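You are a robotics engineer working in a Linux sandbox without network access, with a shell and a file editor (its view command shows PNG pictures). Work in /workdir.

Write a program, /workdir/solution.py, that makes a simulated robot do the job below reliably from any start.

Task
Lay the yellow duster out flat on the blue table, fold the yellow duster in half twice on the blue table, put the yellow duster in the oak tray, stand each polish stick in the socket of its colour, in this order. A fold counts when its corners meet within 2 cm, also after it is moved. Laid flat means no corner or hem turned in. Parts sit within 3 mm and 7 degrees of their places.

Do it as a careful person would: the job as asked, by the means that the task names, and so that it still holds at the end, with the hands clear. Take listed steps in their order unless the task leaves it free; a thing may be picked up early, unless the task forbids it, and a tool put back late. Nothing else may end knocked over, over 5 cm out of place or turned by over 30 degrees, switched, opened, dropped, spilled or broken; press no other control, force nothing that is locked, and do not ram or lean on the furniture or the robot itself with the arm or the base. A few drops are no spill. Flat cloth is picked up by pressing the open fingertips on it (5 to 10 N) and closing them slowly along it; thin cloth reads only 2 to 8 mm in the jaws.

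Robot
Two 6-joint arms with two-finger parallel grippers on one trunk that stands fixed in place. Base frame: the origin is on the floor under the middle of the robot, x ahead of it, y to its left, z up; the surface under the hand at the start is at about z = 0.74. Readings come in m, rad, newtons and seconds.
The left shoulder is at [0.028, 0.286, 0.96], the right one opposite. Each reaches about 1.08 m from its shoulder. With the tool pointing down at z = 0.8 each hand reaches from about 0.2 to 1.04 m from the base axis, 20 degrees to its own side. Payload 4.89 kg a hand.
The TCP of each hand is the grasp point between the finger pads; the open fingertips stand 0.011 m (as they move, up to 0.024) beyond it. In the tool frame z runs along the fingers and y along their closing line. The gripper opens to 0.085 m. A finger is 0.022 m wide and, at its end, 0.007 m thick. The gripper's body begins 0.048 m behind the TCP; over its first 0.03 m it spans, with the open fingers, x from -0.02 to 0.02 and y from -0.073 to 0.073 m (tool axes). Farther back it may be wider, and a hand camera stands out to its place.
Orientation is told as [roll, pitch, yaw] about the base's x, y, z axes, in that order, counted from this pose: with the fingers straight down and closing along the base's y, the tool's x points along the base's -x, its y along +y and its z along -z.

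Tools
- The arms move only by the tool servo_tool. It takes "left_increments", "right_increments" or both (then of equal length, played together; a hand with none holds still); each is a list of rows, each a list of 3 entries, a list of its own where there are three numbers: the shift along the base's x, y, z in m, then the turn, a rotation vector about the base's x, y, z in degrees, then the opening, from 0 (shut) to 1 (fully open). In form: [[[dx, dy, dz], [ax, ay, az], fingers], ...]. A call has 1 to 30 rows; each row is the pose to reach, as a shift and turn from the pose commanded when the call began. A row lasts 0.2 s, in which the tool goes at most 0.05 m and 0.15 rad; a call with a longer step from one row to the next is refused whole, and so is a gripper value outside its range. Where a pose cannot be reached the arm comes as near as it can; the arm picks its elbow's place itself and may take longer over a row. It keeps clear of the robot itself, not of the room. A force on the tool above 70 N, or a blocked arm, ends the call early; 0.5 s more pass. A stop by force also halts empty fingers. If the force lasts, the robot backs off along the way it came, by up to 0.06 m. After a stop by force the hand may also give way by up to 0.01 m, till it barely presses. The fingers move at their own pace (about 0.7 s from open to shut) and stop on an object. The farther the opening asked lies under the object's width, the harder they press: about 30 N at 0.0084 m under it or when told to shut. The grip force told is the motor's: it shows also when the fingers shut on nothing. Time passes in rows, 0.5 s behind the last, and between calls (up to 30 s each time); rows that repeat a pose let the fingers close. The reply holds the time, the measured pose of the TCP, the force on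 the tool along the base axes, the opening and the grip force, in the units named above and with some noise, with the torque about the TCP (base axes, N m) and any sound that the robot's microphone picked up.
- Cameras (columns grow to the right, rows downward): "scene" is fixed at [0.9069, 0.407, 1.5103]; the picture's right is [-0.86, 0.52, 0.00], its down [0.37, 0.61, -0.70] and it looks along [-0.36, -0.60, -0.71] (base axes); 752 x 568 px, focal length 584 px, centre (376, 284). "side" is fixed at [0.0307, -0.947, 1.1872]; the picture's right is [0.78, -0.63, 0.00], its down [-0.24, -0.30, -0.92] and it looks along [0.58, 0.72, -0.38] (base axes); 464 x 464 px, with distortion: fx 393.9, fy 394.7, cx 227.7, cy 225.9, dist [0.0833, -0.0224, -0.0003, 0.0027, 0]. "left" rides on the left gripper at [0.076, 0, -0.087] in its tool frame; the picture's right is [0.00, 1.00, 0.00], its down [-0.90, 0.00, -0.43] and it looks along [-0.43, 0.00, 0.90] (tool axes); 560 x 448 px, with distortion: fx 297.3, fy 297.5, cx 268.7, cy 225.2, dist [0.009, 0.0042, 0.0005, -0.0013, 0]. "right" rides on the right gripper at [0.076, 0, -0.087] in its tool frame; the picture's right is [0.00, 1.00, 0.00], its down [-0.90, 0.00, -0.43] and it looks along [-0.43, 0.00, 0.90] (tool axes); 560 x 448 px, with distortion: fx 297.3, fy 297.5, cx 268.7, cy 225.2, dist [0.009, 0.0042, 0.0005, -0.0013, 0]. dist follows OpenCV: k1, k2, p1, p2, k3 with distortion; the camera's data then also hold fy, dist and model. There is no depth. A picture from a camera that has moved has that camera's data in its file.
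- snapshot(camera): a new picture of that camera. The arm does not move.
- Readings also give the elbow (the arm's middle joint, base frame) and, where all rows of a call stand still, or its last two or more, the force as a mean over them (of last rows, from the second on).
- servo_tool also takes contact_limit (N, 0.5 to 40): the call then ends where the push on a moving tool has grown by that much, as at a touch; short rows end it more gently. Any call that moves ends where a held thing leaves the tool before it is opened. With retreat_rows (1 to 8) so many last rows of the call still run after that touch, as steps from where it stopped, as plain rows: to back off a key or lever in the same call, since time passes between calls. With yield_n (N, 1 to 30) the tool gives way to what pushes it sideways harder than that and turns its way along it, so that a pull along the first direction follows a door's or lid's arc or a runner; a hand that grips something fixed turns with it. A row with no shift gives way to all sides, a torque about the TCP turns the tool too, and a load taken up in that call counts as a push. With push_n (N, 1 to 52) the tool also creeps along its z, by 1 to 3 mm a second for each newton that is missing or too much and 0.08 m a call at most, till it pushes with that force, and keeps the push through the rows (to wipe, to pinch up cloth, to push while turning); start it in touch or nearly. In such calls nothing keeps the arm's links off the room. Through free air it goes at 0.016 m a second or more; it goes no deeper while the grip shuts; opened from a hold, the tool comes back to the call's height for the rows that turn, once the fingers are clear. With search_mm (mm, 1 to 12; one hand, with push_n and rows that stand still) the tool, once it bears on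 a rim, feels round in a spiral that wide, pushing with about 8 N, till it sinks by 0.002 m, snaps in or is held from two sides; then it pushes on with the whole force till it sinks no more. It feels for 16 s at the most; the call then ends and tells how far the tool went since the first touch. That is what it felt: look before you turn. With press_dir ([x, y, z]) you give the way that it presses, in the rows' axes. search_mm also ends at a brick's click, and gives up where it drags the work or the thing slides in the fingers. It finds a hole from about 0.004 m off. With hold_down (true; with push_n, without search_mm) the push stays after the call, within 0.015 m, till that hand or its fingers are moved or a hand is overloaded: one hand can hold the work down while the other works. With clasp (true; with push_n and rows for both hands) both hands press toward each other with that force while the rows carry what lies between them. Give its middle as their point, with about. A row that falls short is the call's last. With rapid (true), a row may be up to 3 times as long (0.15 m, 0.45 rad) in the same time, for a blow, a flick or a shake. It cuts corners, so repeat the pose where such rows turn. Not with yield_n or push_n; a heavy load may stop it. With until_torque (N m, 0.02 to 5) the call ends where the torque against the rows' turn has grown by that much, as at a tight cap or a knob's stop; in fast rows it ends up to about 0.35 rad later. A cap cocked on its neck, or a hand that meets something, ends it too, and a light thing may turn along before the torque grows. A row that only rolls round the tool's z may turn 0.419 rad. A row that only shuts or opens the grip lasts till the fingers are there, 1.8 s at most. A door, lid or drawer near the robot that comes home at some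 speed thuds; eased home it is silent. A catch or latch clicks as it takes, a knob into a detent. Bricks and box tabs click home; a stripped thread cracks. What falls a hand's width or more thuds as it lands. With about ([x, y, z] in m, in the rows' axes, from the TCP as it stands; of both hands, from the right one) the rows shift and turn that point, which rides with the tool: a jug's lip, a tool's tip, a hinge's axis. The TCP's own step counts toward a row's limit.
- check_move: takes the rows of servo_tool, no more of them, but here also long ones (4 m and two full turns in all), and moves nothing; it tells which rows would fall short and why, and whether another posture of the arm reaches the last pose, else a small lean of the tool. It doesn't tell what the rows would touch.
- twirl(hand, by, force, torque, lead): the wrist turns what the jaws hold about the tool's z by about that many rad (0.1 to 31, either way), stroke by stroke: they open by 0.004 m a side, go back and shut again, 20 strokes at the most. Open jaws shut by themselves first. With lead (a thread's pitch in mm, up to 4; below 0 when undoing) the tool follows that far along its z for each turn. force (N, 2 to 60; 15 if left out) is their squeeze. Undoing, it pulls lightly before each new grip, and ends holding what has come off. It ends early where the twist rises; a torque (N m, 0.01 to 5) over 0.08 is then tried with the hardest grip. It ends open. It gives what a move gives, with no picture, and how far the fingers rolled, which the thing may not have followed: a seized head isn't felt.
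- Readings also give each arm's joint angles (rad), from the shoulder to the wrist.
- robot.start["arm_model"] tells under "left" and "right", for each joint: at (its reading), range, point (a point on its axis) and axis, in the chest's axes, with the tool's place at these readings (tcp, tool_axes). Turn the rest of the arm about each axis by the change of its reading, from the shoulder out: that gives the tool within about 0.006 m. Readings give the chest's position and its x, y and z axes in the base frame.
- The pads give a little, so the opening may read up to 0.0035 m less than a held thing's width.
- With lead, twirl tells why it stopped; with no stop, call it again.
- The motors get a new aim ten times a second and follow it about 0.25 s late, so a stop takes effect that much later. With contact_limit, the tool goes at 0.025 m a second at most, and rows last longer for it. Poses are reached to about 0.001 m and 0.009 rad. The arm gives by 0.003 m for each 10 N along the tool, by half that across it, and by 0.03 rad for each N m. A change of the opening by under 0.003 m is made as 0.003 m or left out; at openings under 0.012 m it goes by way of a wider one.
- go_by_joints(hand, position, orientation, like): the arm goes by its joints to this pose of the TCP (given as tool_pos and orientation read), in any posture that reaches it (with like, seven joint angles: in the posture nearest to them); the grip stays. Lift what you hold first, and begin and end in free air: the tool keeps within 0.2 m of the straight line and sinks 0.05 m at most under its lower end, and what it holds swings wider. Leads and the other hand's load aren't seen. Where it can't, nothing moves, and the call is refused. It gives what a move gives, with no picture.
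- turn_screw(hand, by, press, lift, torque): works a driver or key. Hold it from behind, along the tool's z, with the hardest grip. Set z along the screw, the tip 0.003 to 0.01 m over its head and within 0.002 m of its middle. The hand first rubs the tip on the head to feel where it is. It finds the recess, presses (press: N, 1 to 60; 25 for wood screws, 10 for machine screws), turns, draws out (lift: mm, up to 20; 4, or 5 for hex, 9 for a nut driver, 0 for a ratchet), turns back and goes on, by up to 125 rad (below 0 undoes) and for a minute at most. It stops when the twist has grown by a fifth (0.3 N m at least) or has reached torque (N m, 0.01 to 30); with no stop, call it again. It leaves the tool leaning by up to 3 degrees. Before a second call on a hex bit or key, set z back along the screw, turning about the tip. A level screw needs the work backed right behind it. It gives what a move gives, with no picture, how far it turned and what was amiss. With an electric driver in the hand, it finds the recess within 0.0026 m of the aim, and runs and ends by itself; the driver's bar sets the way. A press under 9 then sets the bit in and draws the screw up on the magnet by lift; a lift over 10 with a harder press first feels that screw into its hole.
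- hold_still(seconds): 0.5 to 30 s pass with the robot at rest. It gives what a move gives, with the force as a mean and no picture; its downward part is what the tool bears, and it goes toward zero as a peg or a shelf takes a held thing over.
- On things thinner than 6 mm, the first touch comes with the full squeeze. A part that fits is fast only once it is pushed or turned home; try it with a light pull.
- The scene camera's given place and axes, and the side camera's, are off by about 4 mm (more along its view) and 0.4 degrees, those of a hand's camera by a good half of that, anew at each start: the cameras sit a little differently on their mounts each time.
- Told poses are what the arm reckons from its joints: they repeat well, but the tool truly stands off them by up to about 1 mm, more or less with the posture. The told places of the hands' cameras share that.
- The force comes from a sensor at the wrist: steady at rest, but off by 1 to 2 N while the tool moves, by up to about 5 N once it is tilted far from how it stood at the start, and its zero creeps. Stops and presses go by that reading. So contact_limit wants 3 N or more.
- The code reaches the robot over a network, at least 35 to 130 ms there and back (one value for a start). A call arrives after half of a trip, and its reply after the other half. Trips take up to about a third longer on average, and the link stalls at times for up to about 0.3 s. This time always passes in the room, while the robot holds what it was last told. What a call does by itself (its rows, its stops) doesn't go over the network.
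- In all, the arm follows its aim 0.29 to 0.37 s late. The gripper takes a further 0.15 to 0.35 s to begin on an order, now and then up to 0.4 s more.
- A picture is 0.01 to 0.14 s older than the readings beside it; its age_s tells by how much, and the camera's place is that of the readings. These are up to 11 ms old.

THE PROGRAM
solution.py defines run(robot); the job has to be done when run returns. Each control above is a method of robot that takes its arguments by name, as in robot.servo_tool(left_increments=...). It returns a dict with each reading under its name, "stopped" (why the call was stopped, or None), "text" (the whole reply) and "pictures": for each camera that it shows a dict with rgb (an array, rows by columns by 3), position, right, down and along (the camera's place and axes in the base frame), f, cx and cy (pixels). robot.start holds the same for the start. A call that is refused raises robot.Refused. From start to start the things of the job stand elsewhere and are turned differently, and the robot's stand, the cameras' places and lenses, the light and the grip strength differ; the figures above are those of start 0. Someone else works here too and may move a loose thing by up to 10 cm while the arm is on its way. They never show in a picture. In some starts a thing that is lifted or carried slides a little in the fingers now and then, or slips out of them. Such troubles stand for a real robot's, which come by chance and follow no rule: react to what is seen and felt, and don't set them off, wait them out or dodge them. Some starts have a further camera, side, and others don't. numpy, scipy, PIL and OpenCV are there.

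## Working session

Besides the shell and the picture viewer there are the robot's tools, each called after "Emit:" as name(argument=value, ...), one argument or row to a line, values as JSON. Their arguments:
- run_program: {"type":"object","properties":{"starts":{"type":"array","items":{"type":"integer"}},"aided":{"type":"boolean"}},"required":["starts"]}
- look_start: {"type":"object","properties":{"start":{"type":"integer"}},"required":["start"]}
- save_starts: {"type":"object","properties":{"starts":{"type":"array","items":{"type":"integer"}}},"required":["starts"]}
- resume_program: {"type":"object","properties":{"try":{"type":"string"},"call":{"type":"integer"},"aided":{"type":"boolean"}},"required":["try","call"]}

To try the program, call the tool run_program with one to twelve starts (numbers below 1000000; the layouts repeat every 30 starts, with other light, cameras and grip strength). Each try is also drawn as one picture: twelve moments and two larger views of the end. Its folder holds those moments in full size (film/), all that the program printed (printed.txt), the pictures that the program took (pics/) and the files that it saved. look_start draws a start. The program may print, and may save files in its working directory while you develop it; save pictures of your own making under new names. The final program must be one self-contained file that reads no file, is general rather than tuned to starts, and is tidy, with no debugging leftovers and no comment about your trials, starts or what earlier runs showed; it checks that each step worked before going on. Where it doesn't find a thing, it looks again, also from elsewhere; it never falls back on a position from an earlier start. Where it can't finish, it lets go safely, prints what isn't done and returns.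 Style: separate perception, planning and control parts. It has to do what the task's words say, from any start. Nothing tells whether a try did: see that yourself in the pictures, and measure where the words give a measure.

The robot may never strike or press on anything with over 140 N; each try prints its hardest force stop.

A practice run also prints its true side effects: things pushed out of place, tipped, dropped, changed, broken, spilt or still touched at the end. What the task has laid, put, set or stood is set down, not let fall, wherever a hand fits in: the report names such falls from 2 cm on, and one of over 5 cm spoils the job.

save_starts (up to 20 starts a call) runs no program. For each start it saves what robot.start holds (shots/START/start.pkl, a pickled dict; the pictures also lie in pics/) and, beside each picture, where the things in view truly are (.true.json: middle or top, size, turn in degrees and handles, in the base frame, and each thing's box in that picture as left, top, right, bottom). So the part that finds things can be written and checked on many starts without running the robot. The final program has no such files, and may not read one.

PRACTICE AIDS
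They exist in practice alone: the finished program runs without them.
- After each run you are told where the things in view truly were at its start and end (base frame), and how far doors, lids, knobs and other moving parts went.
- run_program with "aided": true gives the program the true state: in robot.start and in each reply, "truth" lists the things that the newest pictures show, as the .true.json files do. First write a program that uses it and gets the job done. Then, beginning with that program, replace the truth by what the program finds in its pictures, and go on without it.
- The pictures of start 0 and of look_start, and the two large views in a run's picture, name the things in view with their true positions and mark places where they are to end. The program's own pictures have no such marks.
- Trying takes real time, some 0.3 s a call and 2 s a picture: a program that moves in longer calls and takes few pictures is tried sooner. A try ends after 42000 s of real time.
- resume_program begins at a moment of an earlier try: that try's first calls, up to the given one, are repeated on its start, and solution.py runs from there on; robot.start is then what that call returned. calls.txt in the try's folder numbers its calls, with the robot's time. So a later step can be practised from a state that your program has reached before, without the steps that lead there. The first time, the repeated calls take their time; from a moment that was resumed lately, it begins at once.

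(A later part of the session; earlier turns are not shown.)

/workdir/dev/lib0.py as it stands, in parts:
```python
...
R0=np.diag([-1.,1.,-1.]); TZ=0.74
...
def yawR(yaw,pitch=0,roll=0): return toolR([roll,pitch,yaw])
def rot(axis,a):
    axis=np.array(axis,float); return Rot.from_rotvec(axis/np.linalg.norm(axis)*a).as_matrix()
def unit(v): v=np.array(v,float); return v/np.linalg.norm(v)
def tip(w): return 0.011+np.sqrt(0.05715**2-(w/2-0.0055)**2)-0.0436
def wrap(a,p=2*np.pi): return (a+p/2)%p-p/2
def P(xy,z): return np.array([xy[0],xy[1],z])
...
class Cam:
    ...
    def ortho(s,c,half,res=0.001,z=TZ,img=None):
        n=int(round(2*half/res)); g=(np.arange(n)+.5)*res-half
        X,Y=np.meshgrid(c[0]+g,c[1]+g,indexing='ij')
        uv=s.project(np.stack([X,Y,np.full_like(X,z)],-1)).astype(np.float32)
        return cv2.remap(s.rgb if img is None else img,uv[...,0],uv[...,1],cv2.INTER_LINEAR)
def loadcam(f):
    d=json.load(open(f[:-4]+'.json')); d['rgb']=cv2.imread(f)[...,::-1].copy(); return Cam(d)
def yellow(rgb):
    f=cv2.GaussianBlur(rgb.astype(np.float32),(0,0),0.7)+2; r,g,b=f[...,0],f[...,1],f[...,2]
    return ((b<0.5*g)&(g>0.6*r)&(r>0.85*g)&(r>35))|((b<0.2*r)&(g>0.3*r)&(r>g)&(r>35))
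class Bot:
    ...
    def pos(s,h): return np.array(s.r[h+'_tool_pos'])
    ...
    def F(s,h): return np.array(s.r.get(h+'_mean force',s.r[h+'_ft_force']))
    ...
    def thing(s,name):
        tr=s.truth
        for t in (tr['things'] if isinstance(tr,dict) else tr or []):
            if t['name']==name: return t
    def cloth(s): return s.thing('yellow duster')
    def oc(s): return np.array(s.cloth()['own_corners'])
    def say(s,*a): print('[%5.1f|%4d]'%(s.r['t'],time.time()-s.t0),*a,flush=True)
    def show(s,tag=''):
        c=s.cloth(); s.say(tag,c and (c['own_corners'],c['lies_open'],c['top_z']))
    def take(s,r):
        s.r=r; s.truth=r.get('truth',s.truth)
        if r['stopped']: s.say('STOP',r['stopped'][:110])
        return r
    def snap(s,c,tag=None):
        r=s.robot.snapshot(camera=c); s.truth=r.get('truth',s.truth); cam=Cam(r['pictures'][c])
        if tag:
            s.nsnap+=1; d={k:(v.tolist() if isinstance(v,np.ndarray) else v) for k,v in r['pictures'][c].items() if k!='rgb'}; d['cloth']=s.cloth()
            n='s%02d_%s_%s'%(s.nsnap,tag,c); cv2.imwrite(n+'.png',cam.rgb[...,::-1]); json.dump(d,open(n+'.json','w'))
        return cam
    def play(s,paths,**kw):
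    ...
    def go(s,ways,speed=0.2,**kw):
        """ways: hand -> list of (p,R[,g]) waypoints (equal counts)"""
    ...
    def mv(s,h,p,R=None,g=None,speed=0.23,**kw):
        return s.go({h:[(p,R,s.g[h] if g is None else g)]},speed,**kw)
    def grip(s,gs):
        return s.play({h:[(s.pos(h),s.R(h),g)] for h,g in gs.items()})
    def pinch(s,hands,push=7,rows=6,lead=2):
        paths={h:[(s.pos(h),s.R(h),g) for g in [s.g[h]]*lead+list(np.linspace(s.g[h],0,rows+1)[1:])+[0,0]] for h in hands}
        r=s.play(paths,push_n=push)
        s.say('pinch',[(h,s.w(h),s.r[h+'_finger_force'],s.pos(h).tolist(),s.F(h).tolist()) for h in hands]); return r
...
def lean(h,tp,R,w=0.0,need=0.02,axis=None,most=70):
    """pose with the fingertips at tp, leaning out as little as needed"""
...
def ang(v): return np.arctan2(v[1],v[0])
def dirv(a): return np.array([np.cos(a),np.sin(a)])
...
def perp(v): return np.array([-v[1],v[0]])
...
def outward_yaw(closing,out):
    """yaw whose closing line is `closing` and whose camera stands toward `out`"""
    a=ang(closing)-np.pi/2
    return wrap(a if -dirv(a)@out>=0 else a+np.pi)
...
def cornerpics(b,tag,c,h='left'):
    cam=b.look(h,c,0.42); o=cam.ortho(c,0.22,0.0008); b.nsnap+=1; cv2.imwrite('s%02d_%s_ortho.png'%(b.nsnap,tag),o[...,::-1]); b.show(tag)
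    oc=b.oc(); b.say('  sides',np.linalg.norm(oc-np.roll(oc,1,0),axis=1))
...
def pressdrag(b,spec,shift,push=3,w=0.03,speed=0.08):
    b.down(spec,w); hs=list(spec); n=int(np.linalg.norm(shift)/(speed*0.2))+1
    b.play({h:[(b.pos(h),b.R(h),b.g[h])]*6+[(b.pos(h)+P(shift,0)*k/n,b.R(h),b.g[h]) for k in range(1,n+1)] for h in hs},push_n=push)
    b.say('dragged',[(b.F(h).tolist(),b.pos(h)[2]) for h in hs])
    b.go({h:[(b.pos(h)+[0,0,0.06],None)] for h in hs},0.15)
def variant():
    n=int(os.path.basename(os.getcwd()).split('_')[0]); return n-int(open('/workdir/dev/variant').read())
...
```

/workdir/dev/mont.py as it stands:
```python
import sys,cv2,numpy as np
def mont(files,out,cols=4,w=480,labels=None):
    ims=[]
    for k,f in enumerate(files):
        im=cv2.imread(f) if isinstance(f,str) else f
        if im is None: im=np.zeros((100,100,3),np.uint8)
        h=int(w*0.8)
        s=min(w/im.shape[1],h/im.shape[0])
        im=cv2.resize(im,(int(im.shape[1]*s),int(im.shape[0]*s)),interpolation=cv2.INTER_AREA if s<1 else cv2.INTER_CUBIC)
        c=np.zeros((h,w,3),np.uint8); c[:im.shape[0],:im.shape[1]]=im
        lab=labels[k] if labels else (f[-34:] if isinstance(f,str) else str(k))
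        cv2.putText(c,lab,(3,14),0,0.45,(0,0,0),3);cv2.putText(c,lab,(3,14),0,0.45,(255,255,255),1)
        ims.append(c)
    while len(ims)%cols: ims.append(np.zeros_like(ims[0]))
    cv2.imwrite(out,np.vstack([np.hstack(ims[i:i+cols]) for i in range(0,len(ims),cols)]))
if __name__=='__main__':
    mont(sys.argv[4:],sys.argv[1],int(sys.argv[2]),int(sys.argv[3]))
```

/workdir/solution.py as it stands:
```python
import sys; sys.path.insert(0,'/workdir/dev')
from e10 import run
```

View /workdir/v/a.jpg

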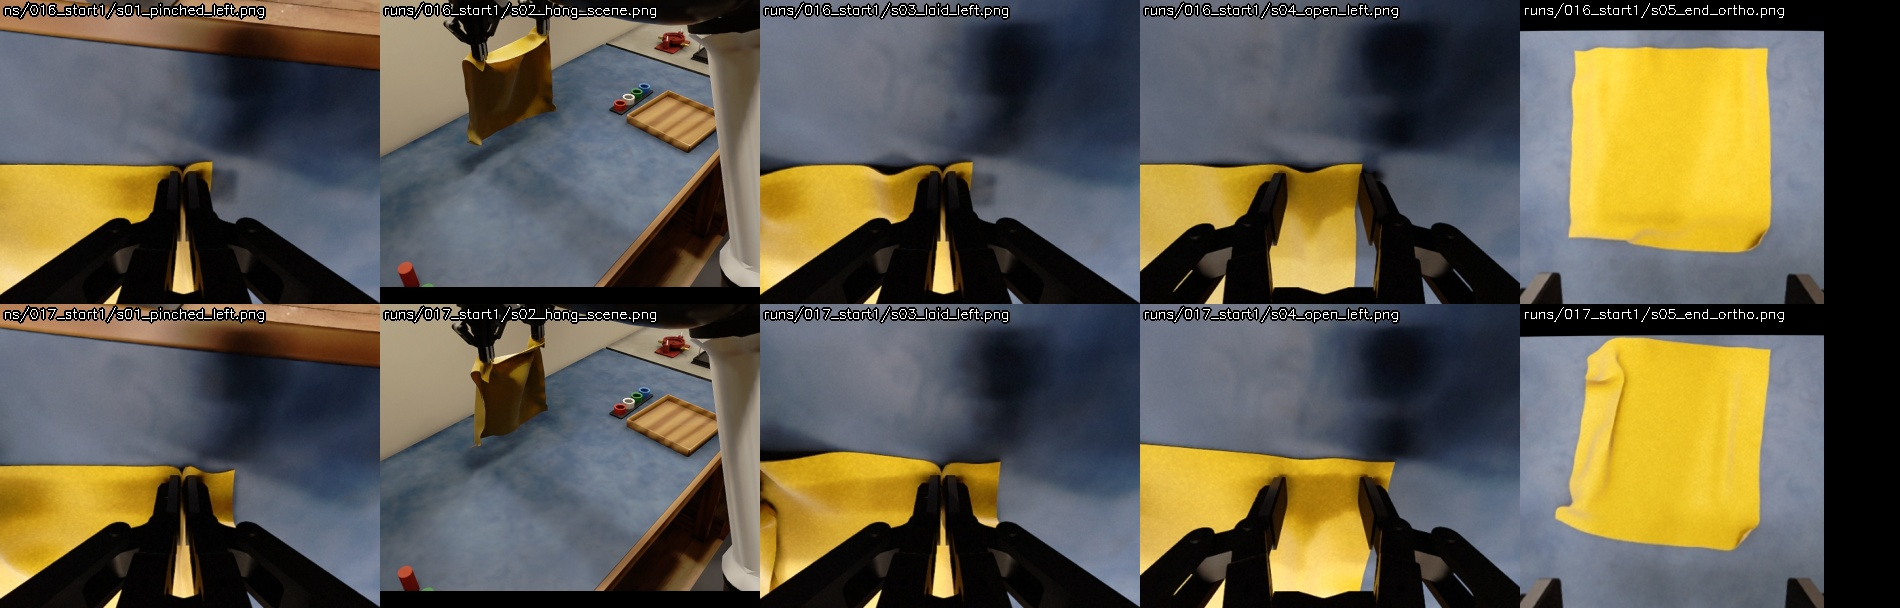

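```bash
cd /workdir; tail -n 2 runs/016_start1/calls.txt; cat >> dev/lib0.py <<'EOF'
def closeup(b,h,q,tag,dist=0.16,yaw=0,pitch=11):
    R=yawR(yaw,np.radians(pitch)); d=R@unit([-0.195,0,0.98]); p=P(q,TZ+0.01)-d*dist-R@np.array([0.076,0,-0.087])
    b.mv(h,p,R,1.0); return b.snap(h,tag)
EOF
cat > dev/e11.py <<'EOF'
from lib0 import *
@guarded
def run(robot):
    b=Bot(robot); b.take(robot.hold_still(seconds=0.5)); b.snap('left'); C=np.array([0.52,0.11])
    oc=b.oc()[:,:2]; k=oc[1]
    closeup(b,'left',k,'c0',0.17); closeup(b,'left',k,'c1',0.19,-np.pi/2,40);closeup(b,'left',k,'c2',0.19,0.8,40)
    b.mv('left',[0.5,0.25,0.9],R0)
    pressdrag(b,{'left':(oc[2]+[0.03,-0.035],0),'right':(oc[3]+[0.03,0.035],0)},[-0.07,0])
    b.park('right'); cornerpics(b,'drag',C-[0.05,0])
    oc=b.oc()[:,:2]; k=oc[1]; u=unit([1,1.]); s=k-u*0.035
    b.down({'right':(oc.mean(0)+[-0.02,-0.05],np.pi/2)},0.03); b.mv('right',b.pos('right')-[0,0,0.006])
    b.say('hold',b.F('right'))
    b.down({'left':(s,ang(u)-np.pi/2)},0.0); b.snap('left','start')
    h='left'; b.play({h:[(b.pos(h),b.R(h),0)]*5+[(b.pos(h)+P(u,0)*0.01*i,b.R(h),0) for i in range(1,11)]},push_n=2); b.say('swept',b.F(h),b.pos(h)); b.snap('left','swept')
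    b.go({h:[(b.pos(h)+[0,0,0.07],None)] for h in('left','right')},0.15); b.park('right'); closeup(b,'left',k,'c3',0.17); cornerpics(b,'iron',C-[0.05,0])
EOF
sed -i 's/e10/e11/' solution.py
```

```text
102 211.8 s servo_tool
103 211.8 s snapshot
```

Emit:
resume_program(
  try="016_start1",
  call=103,
  aided=true,
)

```text
start 1: the program ran to its end; ended at 260 s after 27 calls; force stops 0; side effects: none; picture: runs/018_start1/film.png
truly, at the start (base frame, m): yellow duster middle [0.486, 0.227, 0.758], its own corners [[0.535, 0.279, 0.741], [0.533, 0.14, 0.741], [0.447, 0.232, 0.782], [0.448, 0.306, 0.741]], 35% lying open; blue table top [0.648, -0.055, 0.74], turned -90.0 degrees; duster tray top [0.464, -0.326, 0.745], turned -95.0 degrees; red polish stick middle [0.619, 0.07, 0.77], turned -119.0 degrees; white polish stick middle [0.634, 0.364, 0.77], turned -109.0 degrees; green polish stick middle [0.709, 0.196, 0.77], turned -141.0 degrees; blue polish stick middle [0.727, 0.38, 0.77], turned 157.0 degrees; oak tray middle [0.464, -0.326, 0.754], turned -95.0 degrees; polish stick stand middle [0.638, -0.345, 0.754], turned -90.0 degrees
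truly, at the end (base frame, m): yellow duster middle [0.493, 0.118, 0.742], its own corners [[0.642, -0.009, 0.741], [0.63, 0.263, 0.761], [0.353, 0.257, 0.741], [0.35, -0.033, 0.741]], 92% lying open; blue table top [0.648, -0.055, 0.74], turned -90.0 degrees; duster tray top [0.464, -0.326, 0.745], turned -95.0 degrees; red polish stick middle [0.578, 0.51, 0.77], turned -87.0 degrees; white polish stick middle [0.438, 0.51, 0.77], turned -103.0 degrees; green polish stick middle [0.508, 0.51, 0.77], turned -123.0 degrees; oak tray middle [0.464, -0.326, 0.754], turned -95.0 degrees
```

```bash
cd /workdir; cat runs/018_start1/log.txt; python3 dev/mont.py v/a.jpg 4 480 runs/018_start1/s*.png
```

```text
[232.1|  42] dragged [([1.2, 0.6, 2.4], np.float64(0.7653)), ([1.4, 0.2, 2.9], np.float64(0.7649))]
[239.2|  57] drag ([[0.64, -0.027, 0.741], [0.607, 0.245, 0.765], [0.33, 0.248, 0.741], [0.346, -0.033, 0.741]], 0.99, 0.765)
[239.2|  57]   sides [0.294, 0.275, 0.278, 0.281]
[244.3|  71] hold [-1.8, -1.4, 8.2]
[250.4| 113] swept [-0.6, 0.1, -0.2] [0.653, 0.291, 0.765]
[260.0| 136] iron ([[0.642, -0.009, 0.741], [0.63, 0.263, 0.761], [0.353, 0.257, 0.741], [0.35, -0.033, 0.741]], 0.92, 0.761)
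[260.0| 136]   sides [0.293, 0.273, 0.278, 0.29]
```

View /workdir/v/a.jpg

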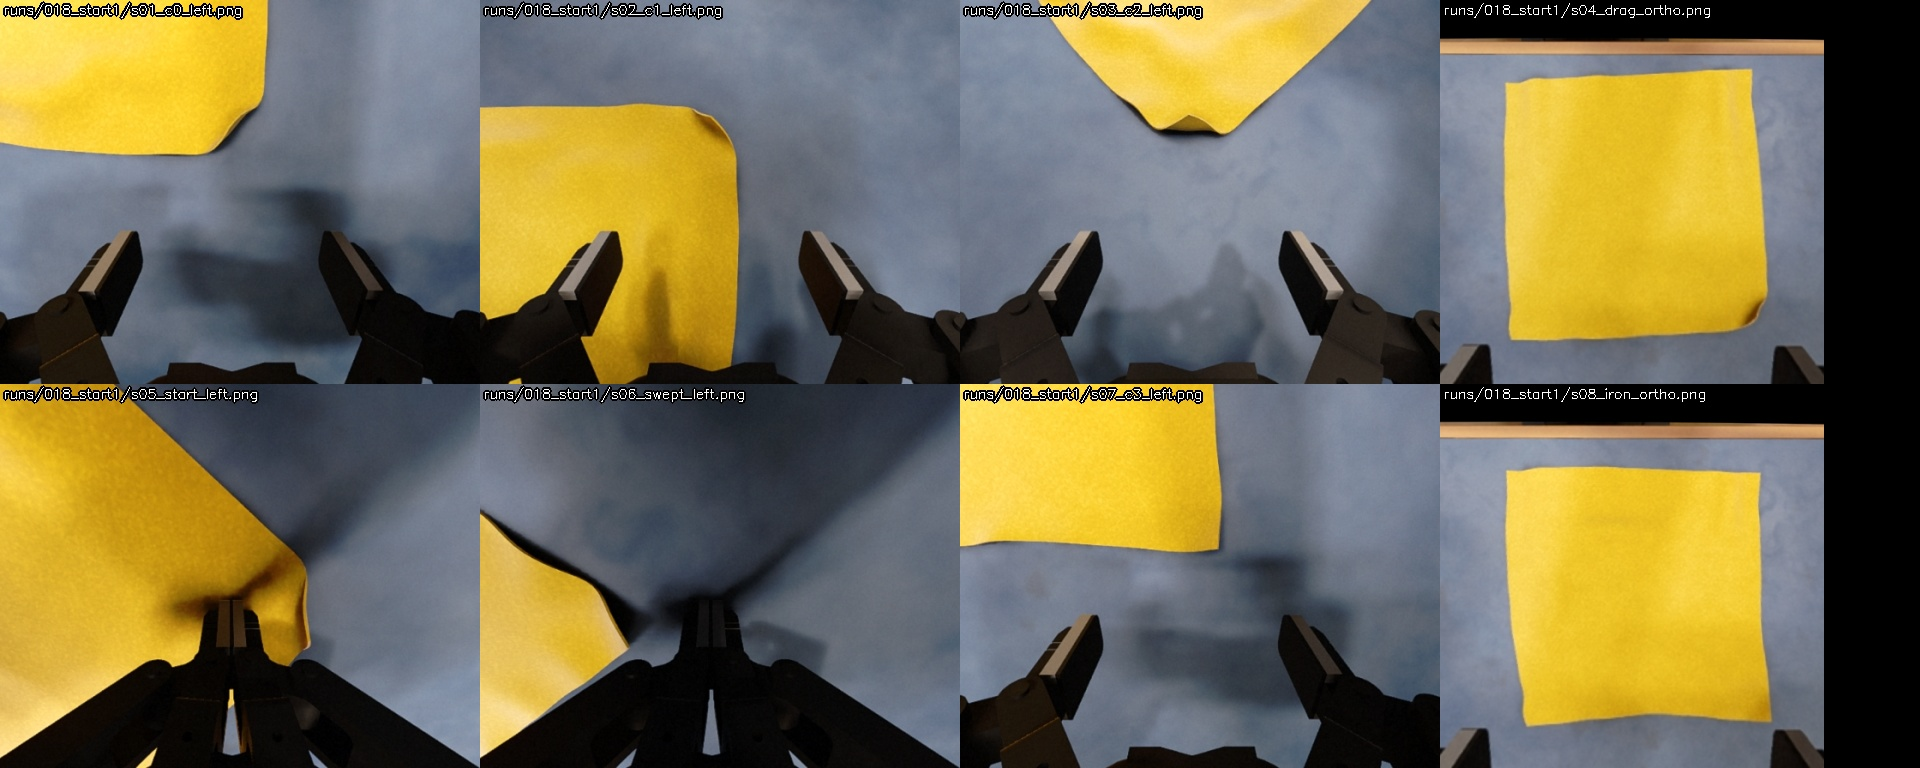

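```bash
cd /workdir; tail -n 1 runs/018_start1/calls.txt; cat >> dev/lib0.py <<'EOF'
LR=('left','right'); SG={'left':1,'right':-1}
def gaps(b,tag):
    oc=b.oc(); D=np.linalg.norm(oc[:,None]-oc[None],axis=2); b.say(tag,'gaps 01 02 03 12 13 23',np.round(D[np.triu_indices(4,1)]*1000).astype(int))
def midfold(b,a,c,C,eto,fwd,L,w,push,tag,splay=0,inset=0.015):
    """a: left end of the crease, c: right end"""
    e=unit(a-c); n=perp(e); a=a-e*inset; c=c+e*inset; d=np.linalg.norm(a-c)
    Rs={h:rot(P(n,0),-SG[h]*splay*-1)@yawR(outward_yaw(n,e*SG[h])) for h in LR}
    pts={'left':a,'right':c}; lo={}
    for h in LR:
        R=Rs[h]; p=P(pts[h],TZ+0.006+0.011*abs(R[2,0]))-tip(w)*R[:,2]; lo[h]=[(p+[0,0,0.08],R,w/0.085),(p,R,w/0.085)]
    b.go(lo,0.23); ok=b.pinch(LR,push); b.snap('left',tag+'pinched')
    if not ok: return False
    m=(a+c)/2; turn=wrap(ang(eto)-ang(e)); f=perp(eto)*fwd
    def run(pts,speed): b.go({h:[lean(h,P(q+dirv(ang(e)+t)*SG[h]*d/2,TZ+z),rot([0,0,1],t)@Rs[h]) for q,z,t in pts] for h in LR},speed)
    run([(m,L+0.02,0)],0.1); b.snap('scene',tag+'hang'); gaps(b,'hang')
    s0=C-f*0.12
    run([(m+(s0-m)*k,L+0.02,turn*k) for k in(.33,.66,1)],0.15)
    run([(s0+f*s,z,turn) for s,z in[(0.02,L-0.03),(0.13,0.03),(0.18,0.012),(0.18,0.007)]],0.08); gaps(b,'laid') if b.snap('left',tag+'laid') else 0
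    b.grip({h:0.35 for h in LR})
    b.go({h:[(b.pos(h)+[0,0,0.06],None)] for h in LR},0.1); b.park('right'); cornerpics(b,tag,C); gaps(b,tag); b.snap('scene',tag)
    return True
EOF
cat > dev/e12.py <<'EOF'
from lib0 import *
@guarded
def run(robot):
    b=Bot(robot); b.take(robot.hold_still(seconds=0.5)); b.snap('left'); C=np.array([0.56,0.08])
    oc=b.oc()[:,:2]; oc[1]+=[0.006,0.006]
    midfold(b,(oc[1]+oc[2])/2,(oc[0]+oc[3])/2,C,dirv(np.radians(30)),1,0.135,0.046,7,'f1')
EOF
sed -i 's/e11/e12/' solution.py
```

```text
130 260.1 s snapshot
```

Emit:
resume_program(
  try="018_start1",
  call=130,
  aided=true,
)

```text
start 1: the program ran to its end; ended at 292 s after 16 calls; force stops 0; side effects: none; picture: runs/019_start1/film.png
truly, at the start (base frame, m): yellow duster middle [0.486, 0.227, 0.758], its own corners [[0.535, 0.279, 0.741], [0.533, 0.14, 0.741], [0.447, 0.232, 0.782], [0.448, 0.306, 0.741]], 35% lying open; blue table top [0.648, -0.055, 0.74], turned -90.0 degrees; duster tray top [0.464, -0.326, 0.745], turned -95.0 degrees; red polish stick middle [0.619, 0.07, 0.77], turned -119.0 degrees; white polish stick middle [0.634, 0.364, 0.77], turned -109.0 degrees; green polish stick middle [0.709, 0.196, 0.77], turned -141.0 degrees; blue polish stick middle [0.727, 0.38, 0.77], turned 157.0 degrees; oak tray middle [0.464, -0.326, 0.754], turned -95.0 degrees; polish stick stand middle [0.638, -0.345, 0.754], turned -90.0 degrees
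truly, at the end (base frame, m): yellow duster middle [0.554, 0.077, 0.743], its own corners [[0.463, -0.055, 0.741], [0.709, 0.093, 0.764], [0.713, 0.096, 0.741], [0.457, -0.051, 0.741]], 51% lying open; blue table top [0.648, -0.055, 0.74], turned -90.0 degrees; duster tray top [0.464, -0.326, 0.745], turned -95.0 degrees; red polish stick middle [0.578, 0.51, 0.77], turned -87.0 degrees; white polish stick middle [0.438, 0.51, 0.77], turned -103.0 degrees; green polish stick middle [0.508, 0.51, 0.77], turned -123.0 degrees; oak tray middle [0.464, -0.326, 0.754], turned -95.0 degrees
```

```bash
cd /workdir; cat runs/019_start1/log.txt; tail -n 1 runs/019_start1/calls.txt; python3 dev/mont.py v/a.jpg 5 380 runs/019_start1/s*.png
```

```text
[269.8|  41] pinch 4.7s [(0.0023, 35.9), (0.0023, 35.7)]
[272.2|  61] hang gaps 01 02 03 12 13 23 [286, 287, 5, 17, 291, 292]
[279.8| 129] laid gaps 01 02 03 12 13 23 [287, 292, 7, 24, 291, 296]
[291.4| 157] f1 ([[0.463, -0.055, 0.741], [0.709, 0.093, 0.764], [0.713, 0.096, 0.741], [0.457, -0.051, 0.741]], 0.51, 0.764)
[291.4| 157]   sides [0.007, 0.288, 0.024, 0.295]
[291.4| 157] f1 gaps 01 02 03 12 13 23 [288, 292, 7, 24, 291, 295]
146 291.7 s snapshot
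```

View /workdir/v/a.jpg

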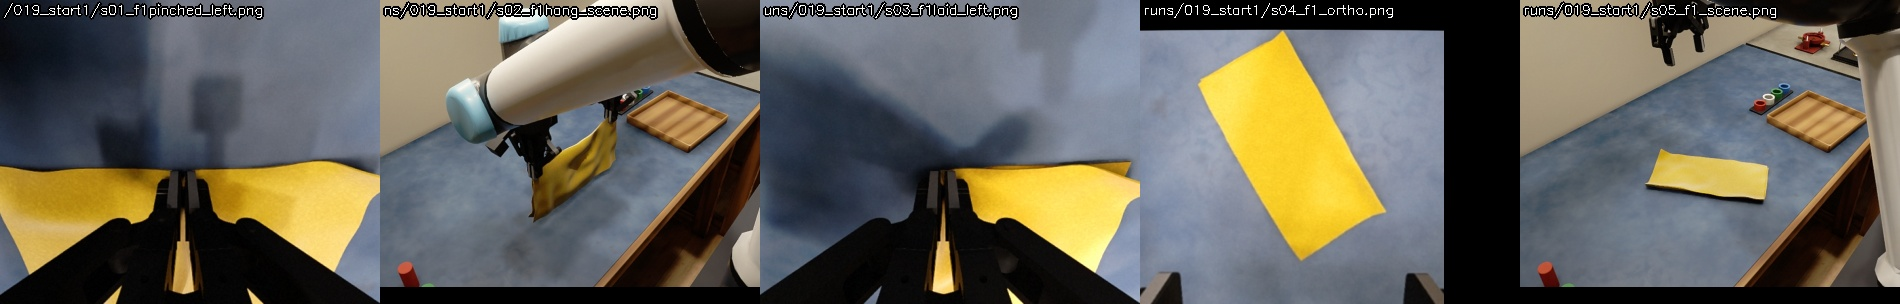

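```bash
cd /workdir; echo 20 > dev/variant; cat > dev/e13.py <<'EOF'
from lib0 import *
@guarded
def run(robot):
    b=Bot(robot); b.take(robot.hold_still(seconds=0.5)); b.snap('left'); C=np.array([0.56,0.08]); v=variant()
    oc=b.oc()[:,:2]; c=oc.mean(0); e=dirv(np.radians(120)); a=c+e*0.143
    if v==0: midfold(b,a,c,C,dirv(np.radians(90)),-1,0.135,0.06,10,'f2',np.radians(15),0.022)
    if v==1:
        h='left'; m=(a+c)/2; n=-perp(e); b.down({h:(m,outward_yaw(n,e))},0.06); b.pinch([h],10); b.snap(h,'pinched'); R=b.R(h)
        def run(pts,speed): b.go({h:[lean(h,P(m+n*s,TZ+z),R) for s,z in pts]},speed)
        run([(0,0.155)],0.1); b.snap('scene','hang'); gaps(b,'hang')
        run([(0.02,0.105),(0.13,0.03),(0.18,0.012),(0.18,0.008)],0.08); b.snap(h,'laid'); gaps(b,'laid')
        b.grip({h:0.35}); b.mv(h,b.pos(h)+[0,0,0.06]); cornerpics(b,'f2',m+n*0.1); gaps(b,'f2'); b.snap('scene','f2')
EOF
sed -i 's/e12/e13/' solution.py
```

```text
(no output)
```

Emit:
resume_program(
  try="019_start1",
  call=146,
  aided=true,
)

```text
start 1: the program ran to its end; ended at 330 s after 17 calls; force stops 0; side effects: none; picture: runs/020_start1/film.png
truly, at the start (base frame, m): yellow duster middle [0.486, 0.227, 0.758], its own corners [[0.535, 0.279, 0.741], [0.533, 0.14, 0.741], [0.447, 0.232, 0.782], [0.448, 0.306, 0.741]], 35% lying open; blue table top [0.648, -0.055, 0.74], turned -90.0 degrees; duster tray top [0.464, -0.326, 0.745], turned -95.0 degrees; red polish stick middle [0.619, 0.07, 0.77], turned -119.0 degrees; white polish stick middle [0.634, 0.364, 0.77], turned -109.0 degrees; green polish stick middle [0.709, 0.196, 0.77], turned -141.0 degrees; blue polish stick middle [0.727, 0.38, 0.77], turned 157.0 degrees; oak tray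 middle [0.464, -0.326, 0.754], turned -95.0 degrees; polish stick stand middle [0.638, -0.345, 0.754], turned -90.0 degrees
truly, at the end (base frame, m): yellow duster middle [0.57, 0.069, 0.747], its own corners [[0.518, -0.01, 0.741], [0.542, 0.009, 0.741], [0.496, 0.004, 0.741], [0.499, -0.002, 0.741]], 27% lying open; blue table top [0.648, -0.055, 0.74], turned -90.0 degrees; duster tray top [0.464, -0.326, 0.745], turned -95.0 degrees; red polish stick middle [0.578, 0.51, 0.77], turned -87.0 degrees; white polish stick middle [0.438, 0.51, 0.77], turned -103.0 degrees; green polish stick middle [0.508, 0.51, 0.77], turned -123.0 degrees; oak tray middle [0.464, -0.326, 0.754], turned -95.0 degrees
```

Emit:
resume_program(
  try="019_start1",
  call=146,
  aided=true,
)

```text
start 1: the program ran to its end; ended at 314 s after 14 calls; force stops 0; side effects: none; picture: runs/021_start1/film.png
truly, at the start (base frame, m): yellow duster middle [0.486, 0.227, 0.758], its own corners [[0.535, 0.279, 0.741], [0.533, 0.14, 0.741], [0.447, 0.232, 0.782], [0.448, 0.306, 0.741]], 35% lying open; blue table top [0.648, -0.055, 0.74], turned -90.0 degrees; duster tray top [0.464, -0.326, 0.745], turned -95.0 degrees; red polish stick middle [0.619, 0.07, 0.77], turned -119.0 degrees; white polish stick middle [0.634, 0.364, 0.77], turned -109.0 degrees; green polish stick middle [0.709, 0.196, 0.77], turned -141.0 degrees; blue polish stick middle [0.727, 0.38, 0.77], turned 157.0 degrees; oak tray middle [0.464, -0.326, 0.754], turned -95.0 degrees; polish stick stand middle [0.638, -0.345, 0.754], turned -90.0 degrees
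truly, at the end (base frame, m): yellow duster middle [0.659, 0.137, 0.746], its own corners [[0.636, 0.038, 0.741], [0.638, 0.046, 0.741], [0.627, 0.049, 0.742], [0.626, 0.046, 0.744]], 27% lying open; blue table top [0.648, -0.055, 0.74], turned -90.0 degrees; duster tray top [0.464, -0.326, 0.745], turned -95.0 degrees; red polish stick middle [0.578, 0.51, 0.77], turned -87.0 degrees; white polish stick middle [0.438, 0.51, 0.77], turned -103.0 degrees; green polish stick middle [0.508, 0.51, 0.77], turned -123.0 degrees; oak tray middle [0.464, -0.326, 0.754], turned -95.0 degrees
```

```bash
cd /workdir; cat runs/02[01]_start1/log.txt; python3 dev/mont.py v/a.jpg 5 380 runs/02[01]_start1/s*.png
```

```text
[308.6| 106] pinch 11.4s [(0.0063, 10.7), (0.0076, 24.2), (0.0033, 36.1)]
[311.0| 133] hang gaps 01 02 03 12 13 23 [39, 24, 14, 30, 37, 14]
[318.2| 200] laid gaps 01 02 03 12 13 23 [30, 28, 22, 46, 43, 7]
[329.6| 239] f2 ([[0.518, -0.01, 0.741], [0.542, 0.009, 0.741], [0.496, 0.004, 0.741], [0.499, -0.002, 0.741]], 0.27, 0.776)
[329.6| 239]   sides [0.021, 0.031, 0.046, 0.007]
[329.6| 239] f2 gaps 01 02 03 12 13 23 [31, 26, 21, 46, 44, 7]
[302.4|  65] pinch 6.8s [(0.004, 36.0)]
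[304.8|  88] hang gaps 01 02 03 12 13 23 [58, 41, 14, 22, 51, 31]
[309.2| 126] laid gaps 01 02 03 12 13 23 [7, 14, 13, 11, 11, 3]
[314.0| 146] f2 ([[0.636, 0.038, 0.741], [0.638, 0.046, 0.741], [0.627, 0.049, 0.742], [0.626, 0.046, 0.744]], 0.27, 0.771)
[314.0| 146]   sides [0.013, 0.008, 0.011, 0.004]
[314.0| 146] f2 gaps 01 02 03 12 13 23 [8, 14, 13, 11, 12, 4]
```

View /workdir/v/a.jpg

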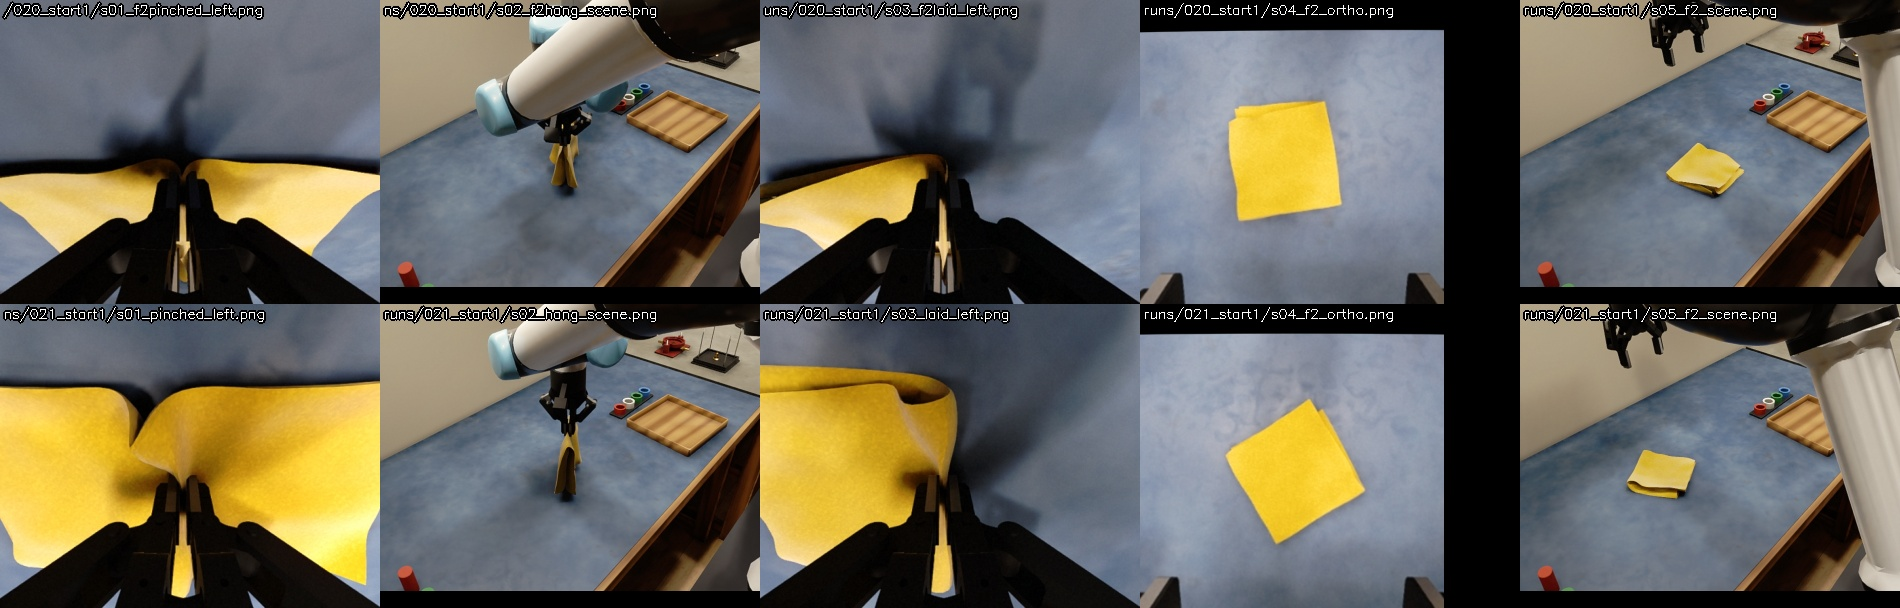

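```bash
cd /workdir
tail -n 1 runs/021_start1/calls.txt
cat >> dev/lib0.py <<'EOF'
def outline(cam,c,half=0.3,z=TZ+0.003):
    m=cam.ortho(c,half,0.001,z,img=yellow(cam.rgb).astype(np.uint8)*255)>127
    cs,_=cv2.findContours(m.astype(np.uint8),cv2.RETR_EXTERNAL,cv2.CHAIN_APPROX_NONE); k=max(cs,key=cv2.contourArea)[:,0,::-1]
    return np.array(c)[:2]+(k+.5)*.001-half
EOF
echo 22 > dev/variant; cat > dev/e14.py <<'EOF'
from lib0 import *
@guarded
def run(robot):
    b=Bot(robot); b.take(robot.hold_still(seconds=0.5)); cam=b.snap('left'); v=variant(); n=dirv(np.radians(30)); e=perp(n)
    o=outline(cam,[0.66,0.137],z=TZ+0.012); se=o@e; mid=(se.max()+se.min())/2; k=o[abs(se-mid)<0.02]; q=n*(k@n).max()+e*mid; b.say('crease',q)
    b.park('left'); h='right'; grab=[0.028,0.04][v]; w=grab+0.012
    yaw=outward_yaw(n,-e); R=yawR(yaw); c=q+n*(0.012-w/2)
    b.go({h:[(P(c,TZ+0.1),R,w/0.085),(P(c,TZ+0.012+tip(w)),R)]},0.23); b.snap(h,'down')
    b.pinch([h],5,anchor={h:-n}); b.snap(h,'pinched')
    b.mv(h,b.pos(h)+[0,0,0.17],speed=0.1); b.snap('scene','hang'); gaps(b,'hang')
    t=b.thing('duster tray'); T=np.array(t['top'][:2]); f=dirv(np.radians(t['yaw']+90)); R2=rot([0,0,1],wrap(ang(f)-ang(n)))@R
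    def run(pts,speed): b.go({h:[lean(h,P(T+f*s,TZ+0.005+z),R2) for s,z in pts]},speed)
    run([(-0.095,0.18)],0.2); run([(-0.09,0.14),(-0.06,0.11),(0.02,0.05),(0.06,0.015),(0.06,0.009)],0.08); b.snap(h,'laid'); gaps(b,'laid')
    b.grip({h:0.35}); b.mv(h,b.pos(h)+[0,0,0.06]); cornerpics(b,'tray',T,h); gaps(b,'tray')
EOF
sed -i 's/e13/e14/' solution.py; python3 dev/mont.py v/b.jpg 4 480 runs/005_start*/s*top_left.png
```

```text
160 314.2 s snapshot
```

View /workdir/v/b.jpg

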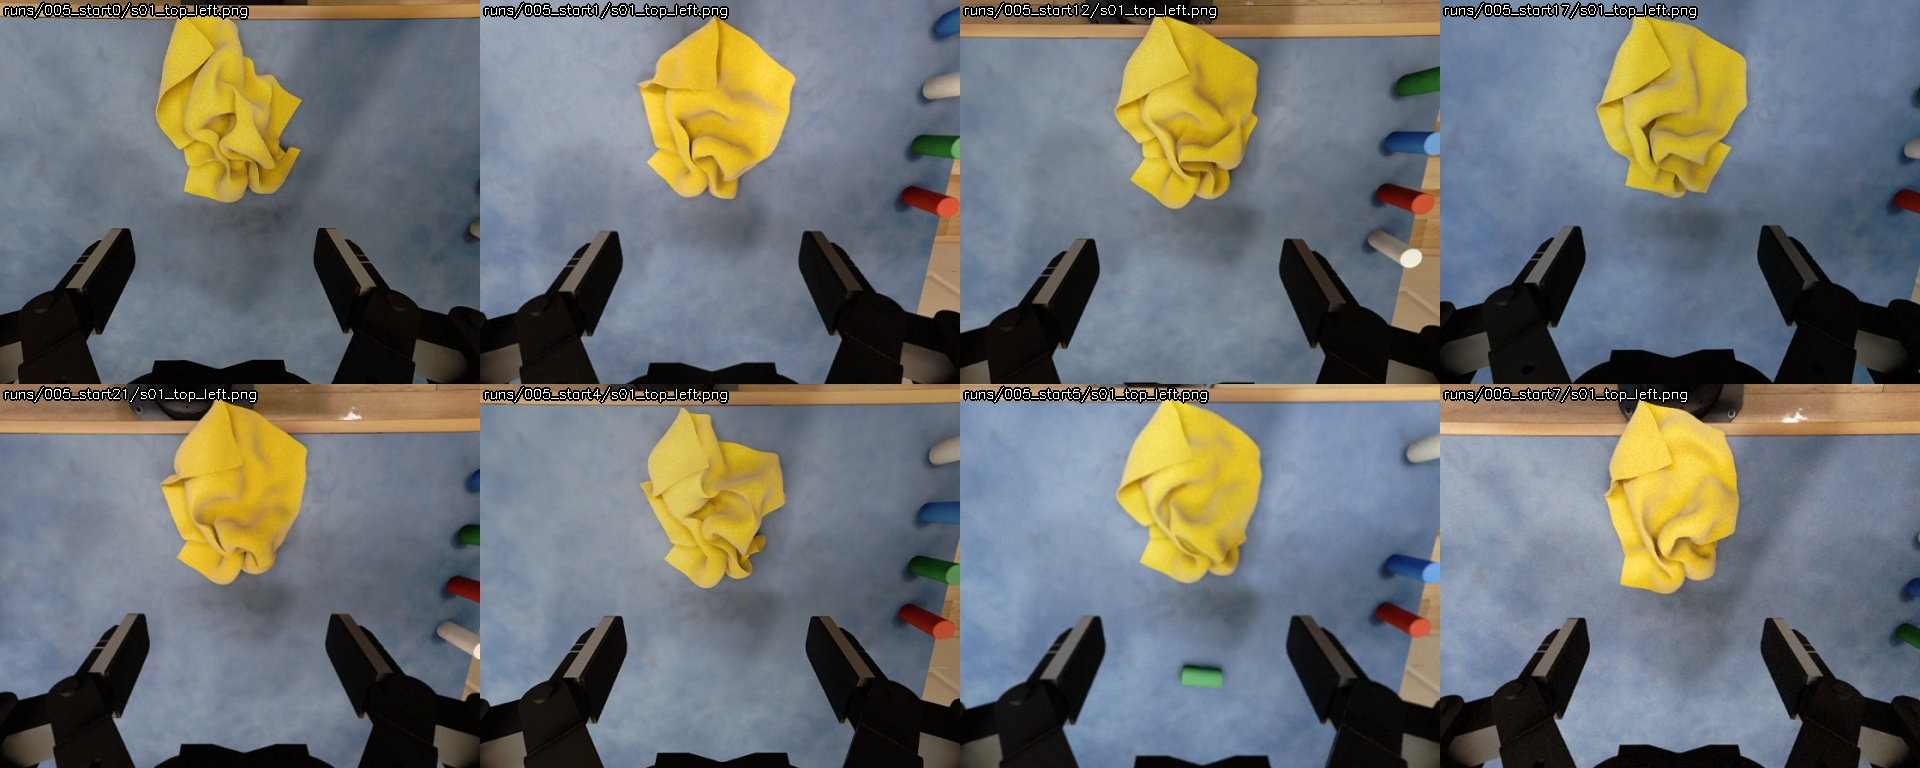

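Emit:
resume_program(
  try="021_start1",
  call=160,
  aided=true,
)

```text
start 1: the program ran to its end; ended at 344 s after 16 calls; force stops 0; side effects: none; picture: runs/022_start1/film.png
truly, at the start (base frame, m): yellow duster middle [0.486, 0.227, 0.758], its own corners [[0.535, 0.279, 0.741], [0.533, 0.14, 0.741], [0.447, 0.232, 0.782], [0.448, 0.306, 0.741]], 35% lying open; blue table top [0.648, -0.055, 0.74], turned -90.0 degrees; duster tray top [0.464, -0.326, 0.745], turned -95.0 degrees; red polish stick middle [0.619, 0.07, 0.77], turned -119.0 degrees; white polish stick middle [0.634, 0.364, 0.77], turned -109.0 degrees; green polish stick middle [0.709, 0.196, 0.77], turned -141.0 degrees; blue polish stick middle [0.727, 0.38, 0.77], turned 157.0 degrees; oak tray middle [0.464, -0.326, 0.754], turned -95.0 degrees; polish stick stand middle [0.638, -0.345, 0.754], turned -90.0 degrees
truly, at the end (base frame, m): yellow duster middle [0.466, -0.327, 0.75], its own corners [[0.388, -0.391, 0.749], [0.395, -0.389, 0.746], [0.389, -0.386, 0.747], [0.386, -0.381, 0.748]], 26% lying open; blue table top [0.648, -0.055, 0.74], turned -90.0 degrees; duster tray top [0.464, -0.326, 0.745], turned -95.0 degrees; red polish stick middle [0.578, 0.51, 0.77], turned -87.0 degrees; white polish stick middle [0.438, 0.51, 0.77], turned -103.0 degrees; green polish stick middle [0.508, 0.51, 0.77], turned -123.0 degrees; oak tray middle [0.464, -0.326, 0.754], turned -95.0 degrees; polish stick stand middle [0.638, -0.345, 0.754], turned -90.0 degrees
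```

Emit:
resume_program(
  try="021_start1",
  call=160,
  aided=true,
)

```text
start 1: the program ran to its end; ended at 344 s after 16 calls; force stops 0; side effects: none; picture: runs/023_start1/film.png
truly, at the start (base frame, m): yellow duster middle [0.486, 0.227, 0.758], its own corners [[0.535, 0.279, 0.741], [0.533, 0.14, 0.741], [0.447, 0.232, 0.782], [0.448, 0.306, 0.741]], 35% lying open; blue table top [0.648, -0.055, 0.74], turned -90.0 degrees; duster tray top [0.464, -0.326, 0.745], turned -95.0 degrees; red polish stick middle [0.619, 0.07, 0.77], turned -119.0 degrees; white polish stick middle [0.634, 0.364, 0.77], turned -109.0 degrees; green polish stick middle [0.709, 0.196, 0.77], turned -141.0 degrees; blue polish stick middle [0.727, 0.38, 0.77], turned 157.0 degrees; oak tray middle [0.464, -0.326, 0.754], turned -95.0 degrees; polish stick stand middle [0.638, -0.345, 0.754], turned -90.0 degrees
truly, at the end (base frame, m): yellow duster middle [0.467, -0.326, 0.751], its own corners [[0.389, -0.392, 0.755], [0.408, -0.383, 0.746], [0.392, -0.386, 0.755], [0.389, -0.376, 0.758]], 26% lying open; blue table top [0.648, -0.055, 0.74], turned -90.0 degrees; duster tray top [0.464, -0.326, 0.745], turned -95.0 degrees; red polish stick middle [0.578, 0.51, 0.77], turned -87.0 degrees; white polish stick middle [0.438, 0.51, 0.77], turned -103.0 degrees; green polish stick middle [0.508, 0.51, 0.77], turned -123.0 degrees; oak tray middle [0.464, -0.326, 0.754], turned -95.0 degrees; polish stick stand middle [0.638, -0.345, 0.754], turned -90.0 degrees
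```

```bash
cd /workdir; cat runs/02[23]_start1/log.txt; python3 dev/mont.py v/a.jpg 5 380 runs/02[23]_start1/s*.png
```

```text
[315.3|   2] crease [0.722, 0.175]
[327.1|  47] pinch 3.8s [(0.0053, 25.6)]
[329.7|  76] hang gaps 01 02 03 12 13 23 [47, 26, 22, 25, 34, 10]
[338.2| 156] laid gaps 01 02 03 12 13 23 [8, 5, 9, 7, 12, 6]
[344.0| 180] tray ([[0.388, -0.391, 0.749], [0.395, -0.389, 0.746], [0.389, -0.386, 0.747], [0.386, -0.381, 0.748]], 0.26, 0.768)
[344.0| 180]   sides [0.01, 0.008, 0.007, 0.006]
[344.0| 180] tray gaps 01 02 03 12 13 23 [8, 5, 10, 7, 12, 6]
[315.3|   2] crease [0.721, 0.174]
[327.6|  42] pinch 4.2s [(0.0043, 35.6)]
[330.2|  69] hang gaps 01 02 03 12 13 23 [44, 23, 20, 26, 37, 12]
[338.3| 151] laid gaps 01 02 03 12 13 23 [24, 7, 16, 19, 23, 11]
[343.9| 173] tray ([[0.389, -0.392, 0.755], [0.408, -0.383, 0.746], [0.392, -0.386, 0.755], [0.389, -0.376, 0.758]], 0.26, 0.775)
[343.9| 173]   sides [0.016, 0.023, 0.019, 0.011]
[343.9| 173] tray gaps 01 02 03 12 13 23 [23, 7, 16, 19, 24, 11]
```

View /workdir/v/a.jpg

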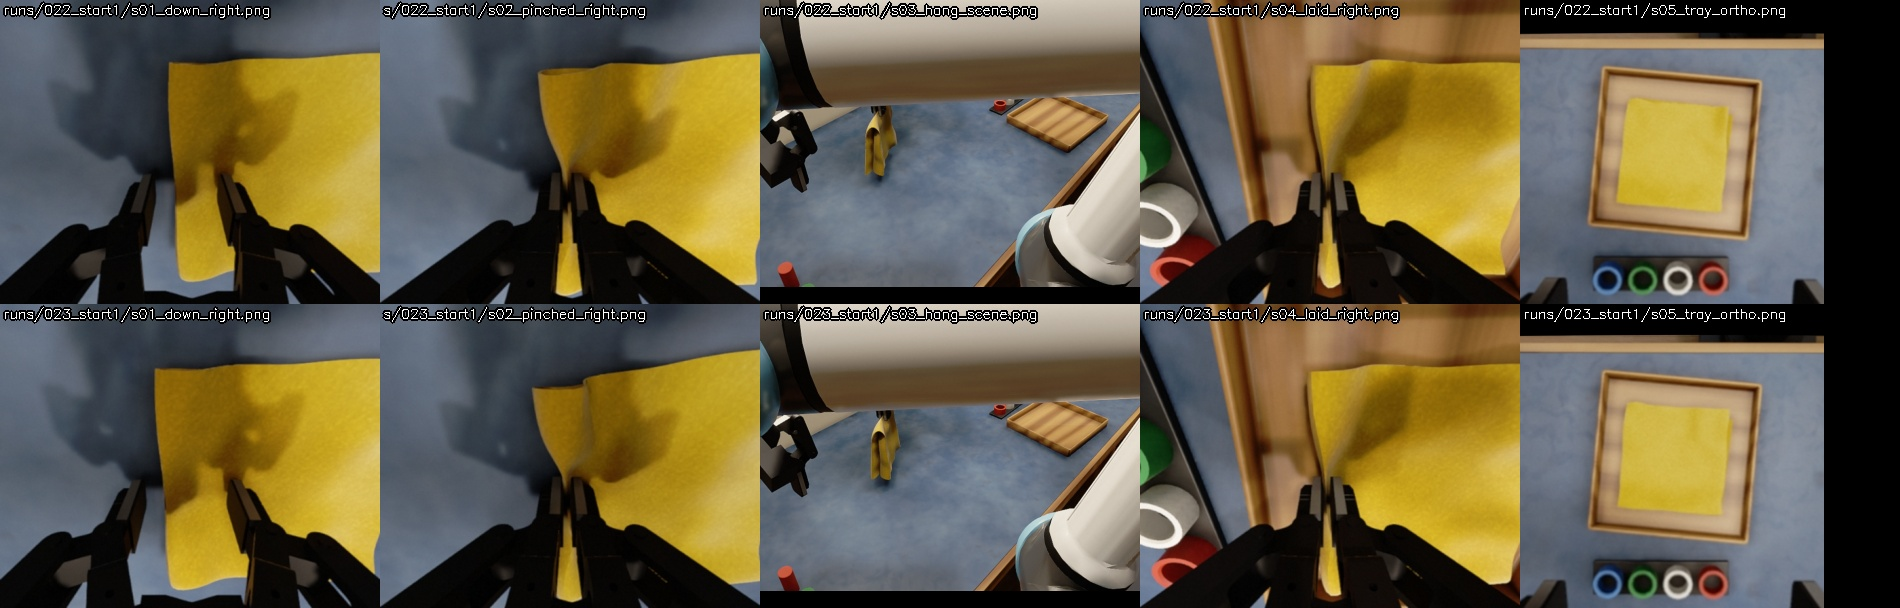

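```bash
cd /workdir
python3 - <<'EOF'
import sys,glob; sys.path.insert(0,'dev')
from lib0 import *; from mont import mont
ims=[];lab=[]
for f in sorted(glob.glob('runs/005_start*/s*end_left.png')):
    cam=loadcam(f); c=json.load(open(f[:-4]+'.json'))['cloth']; m=np.array(c['centre'][:2]); o=cam.ortho(m,0.24,0.001)[...,::-1].copy()
    for i,k in enumerate(c['own_corners']):
        u=((np.array(k[:2])-m+0.24)*1000)[::-1].astype(int); cv2.circle(o,tuple(u),4,(0,0,255),-1); cv2.putText(o,'%d z%d'%(i,(k[2]-.74)*1000),tuple(u+5),0,0.5,(0,0,160),1)
    ims.append(o); lab.append(f.split('/')[1]+' %.2f'%c['lies_open'])
mont(ims,'v/a.jpg',4,480,lab)
EOF
```

```text
(no output)
```

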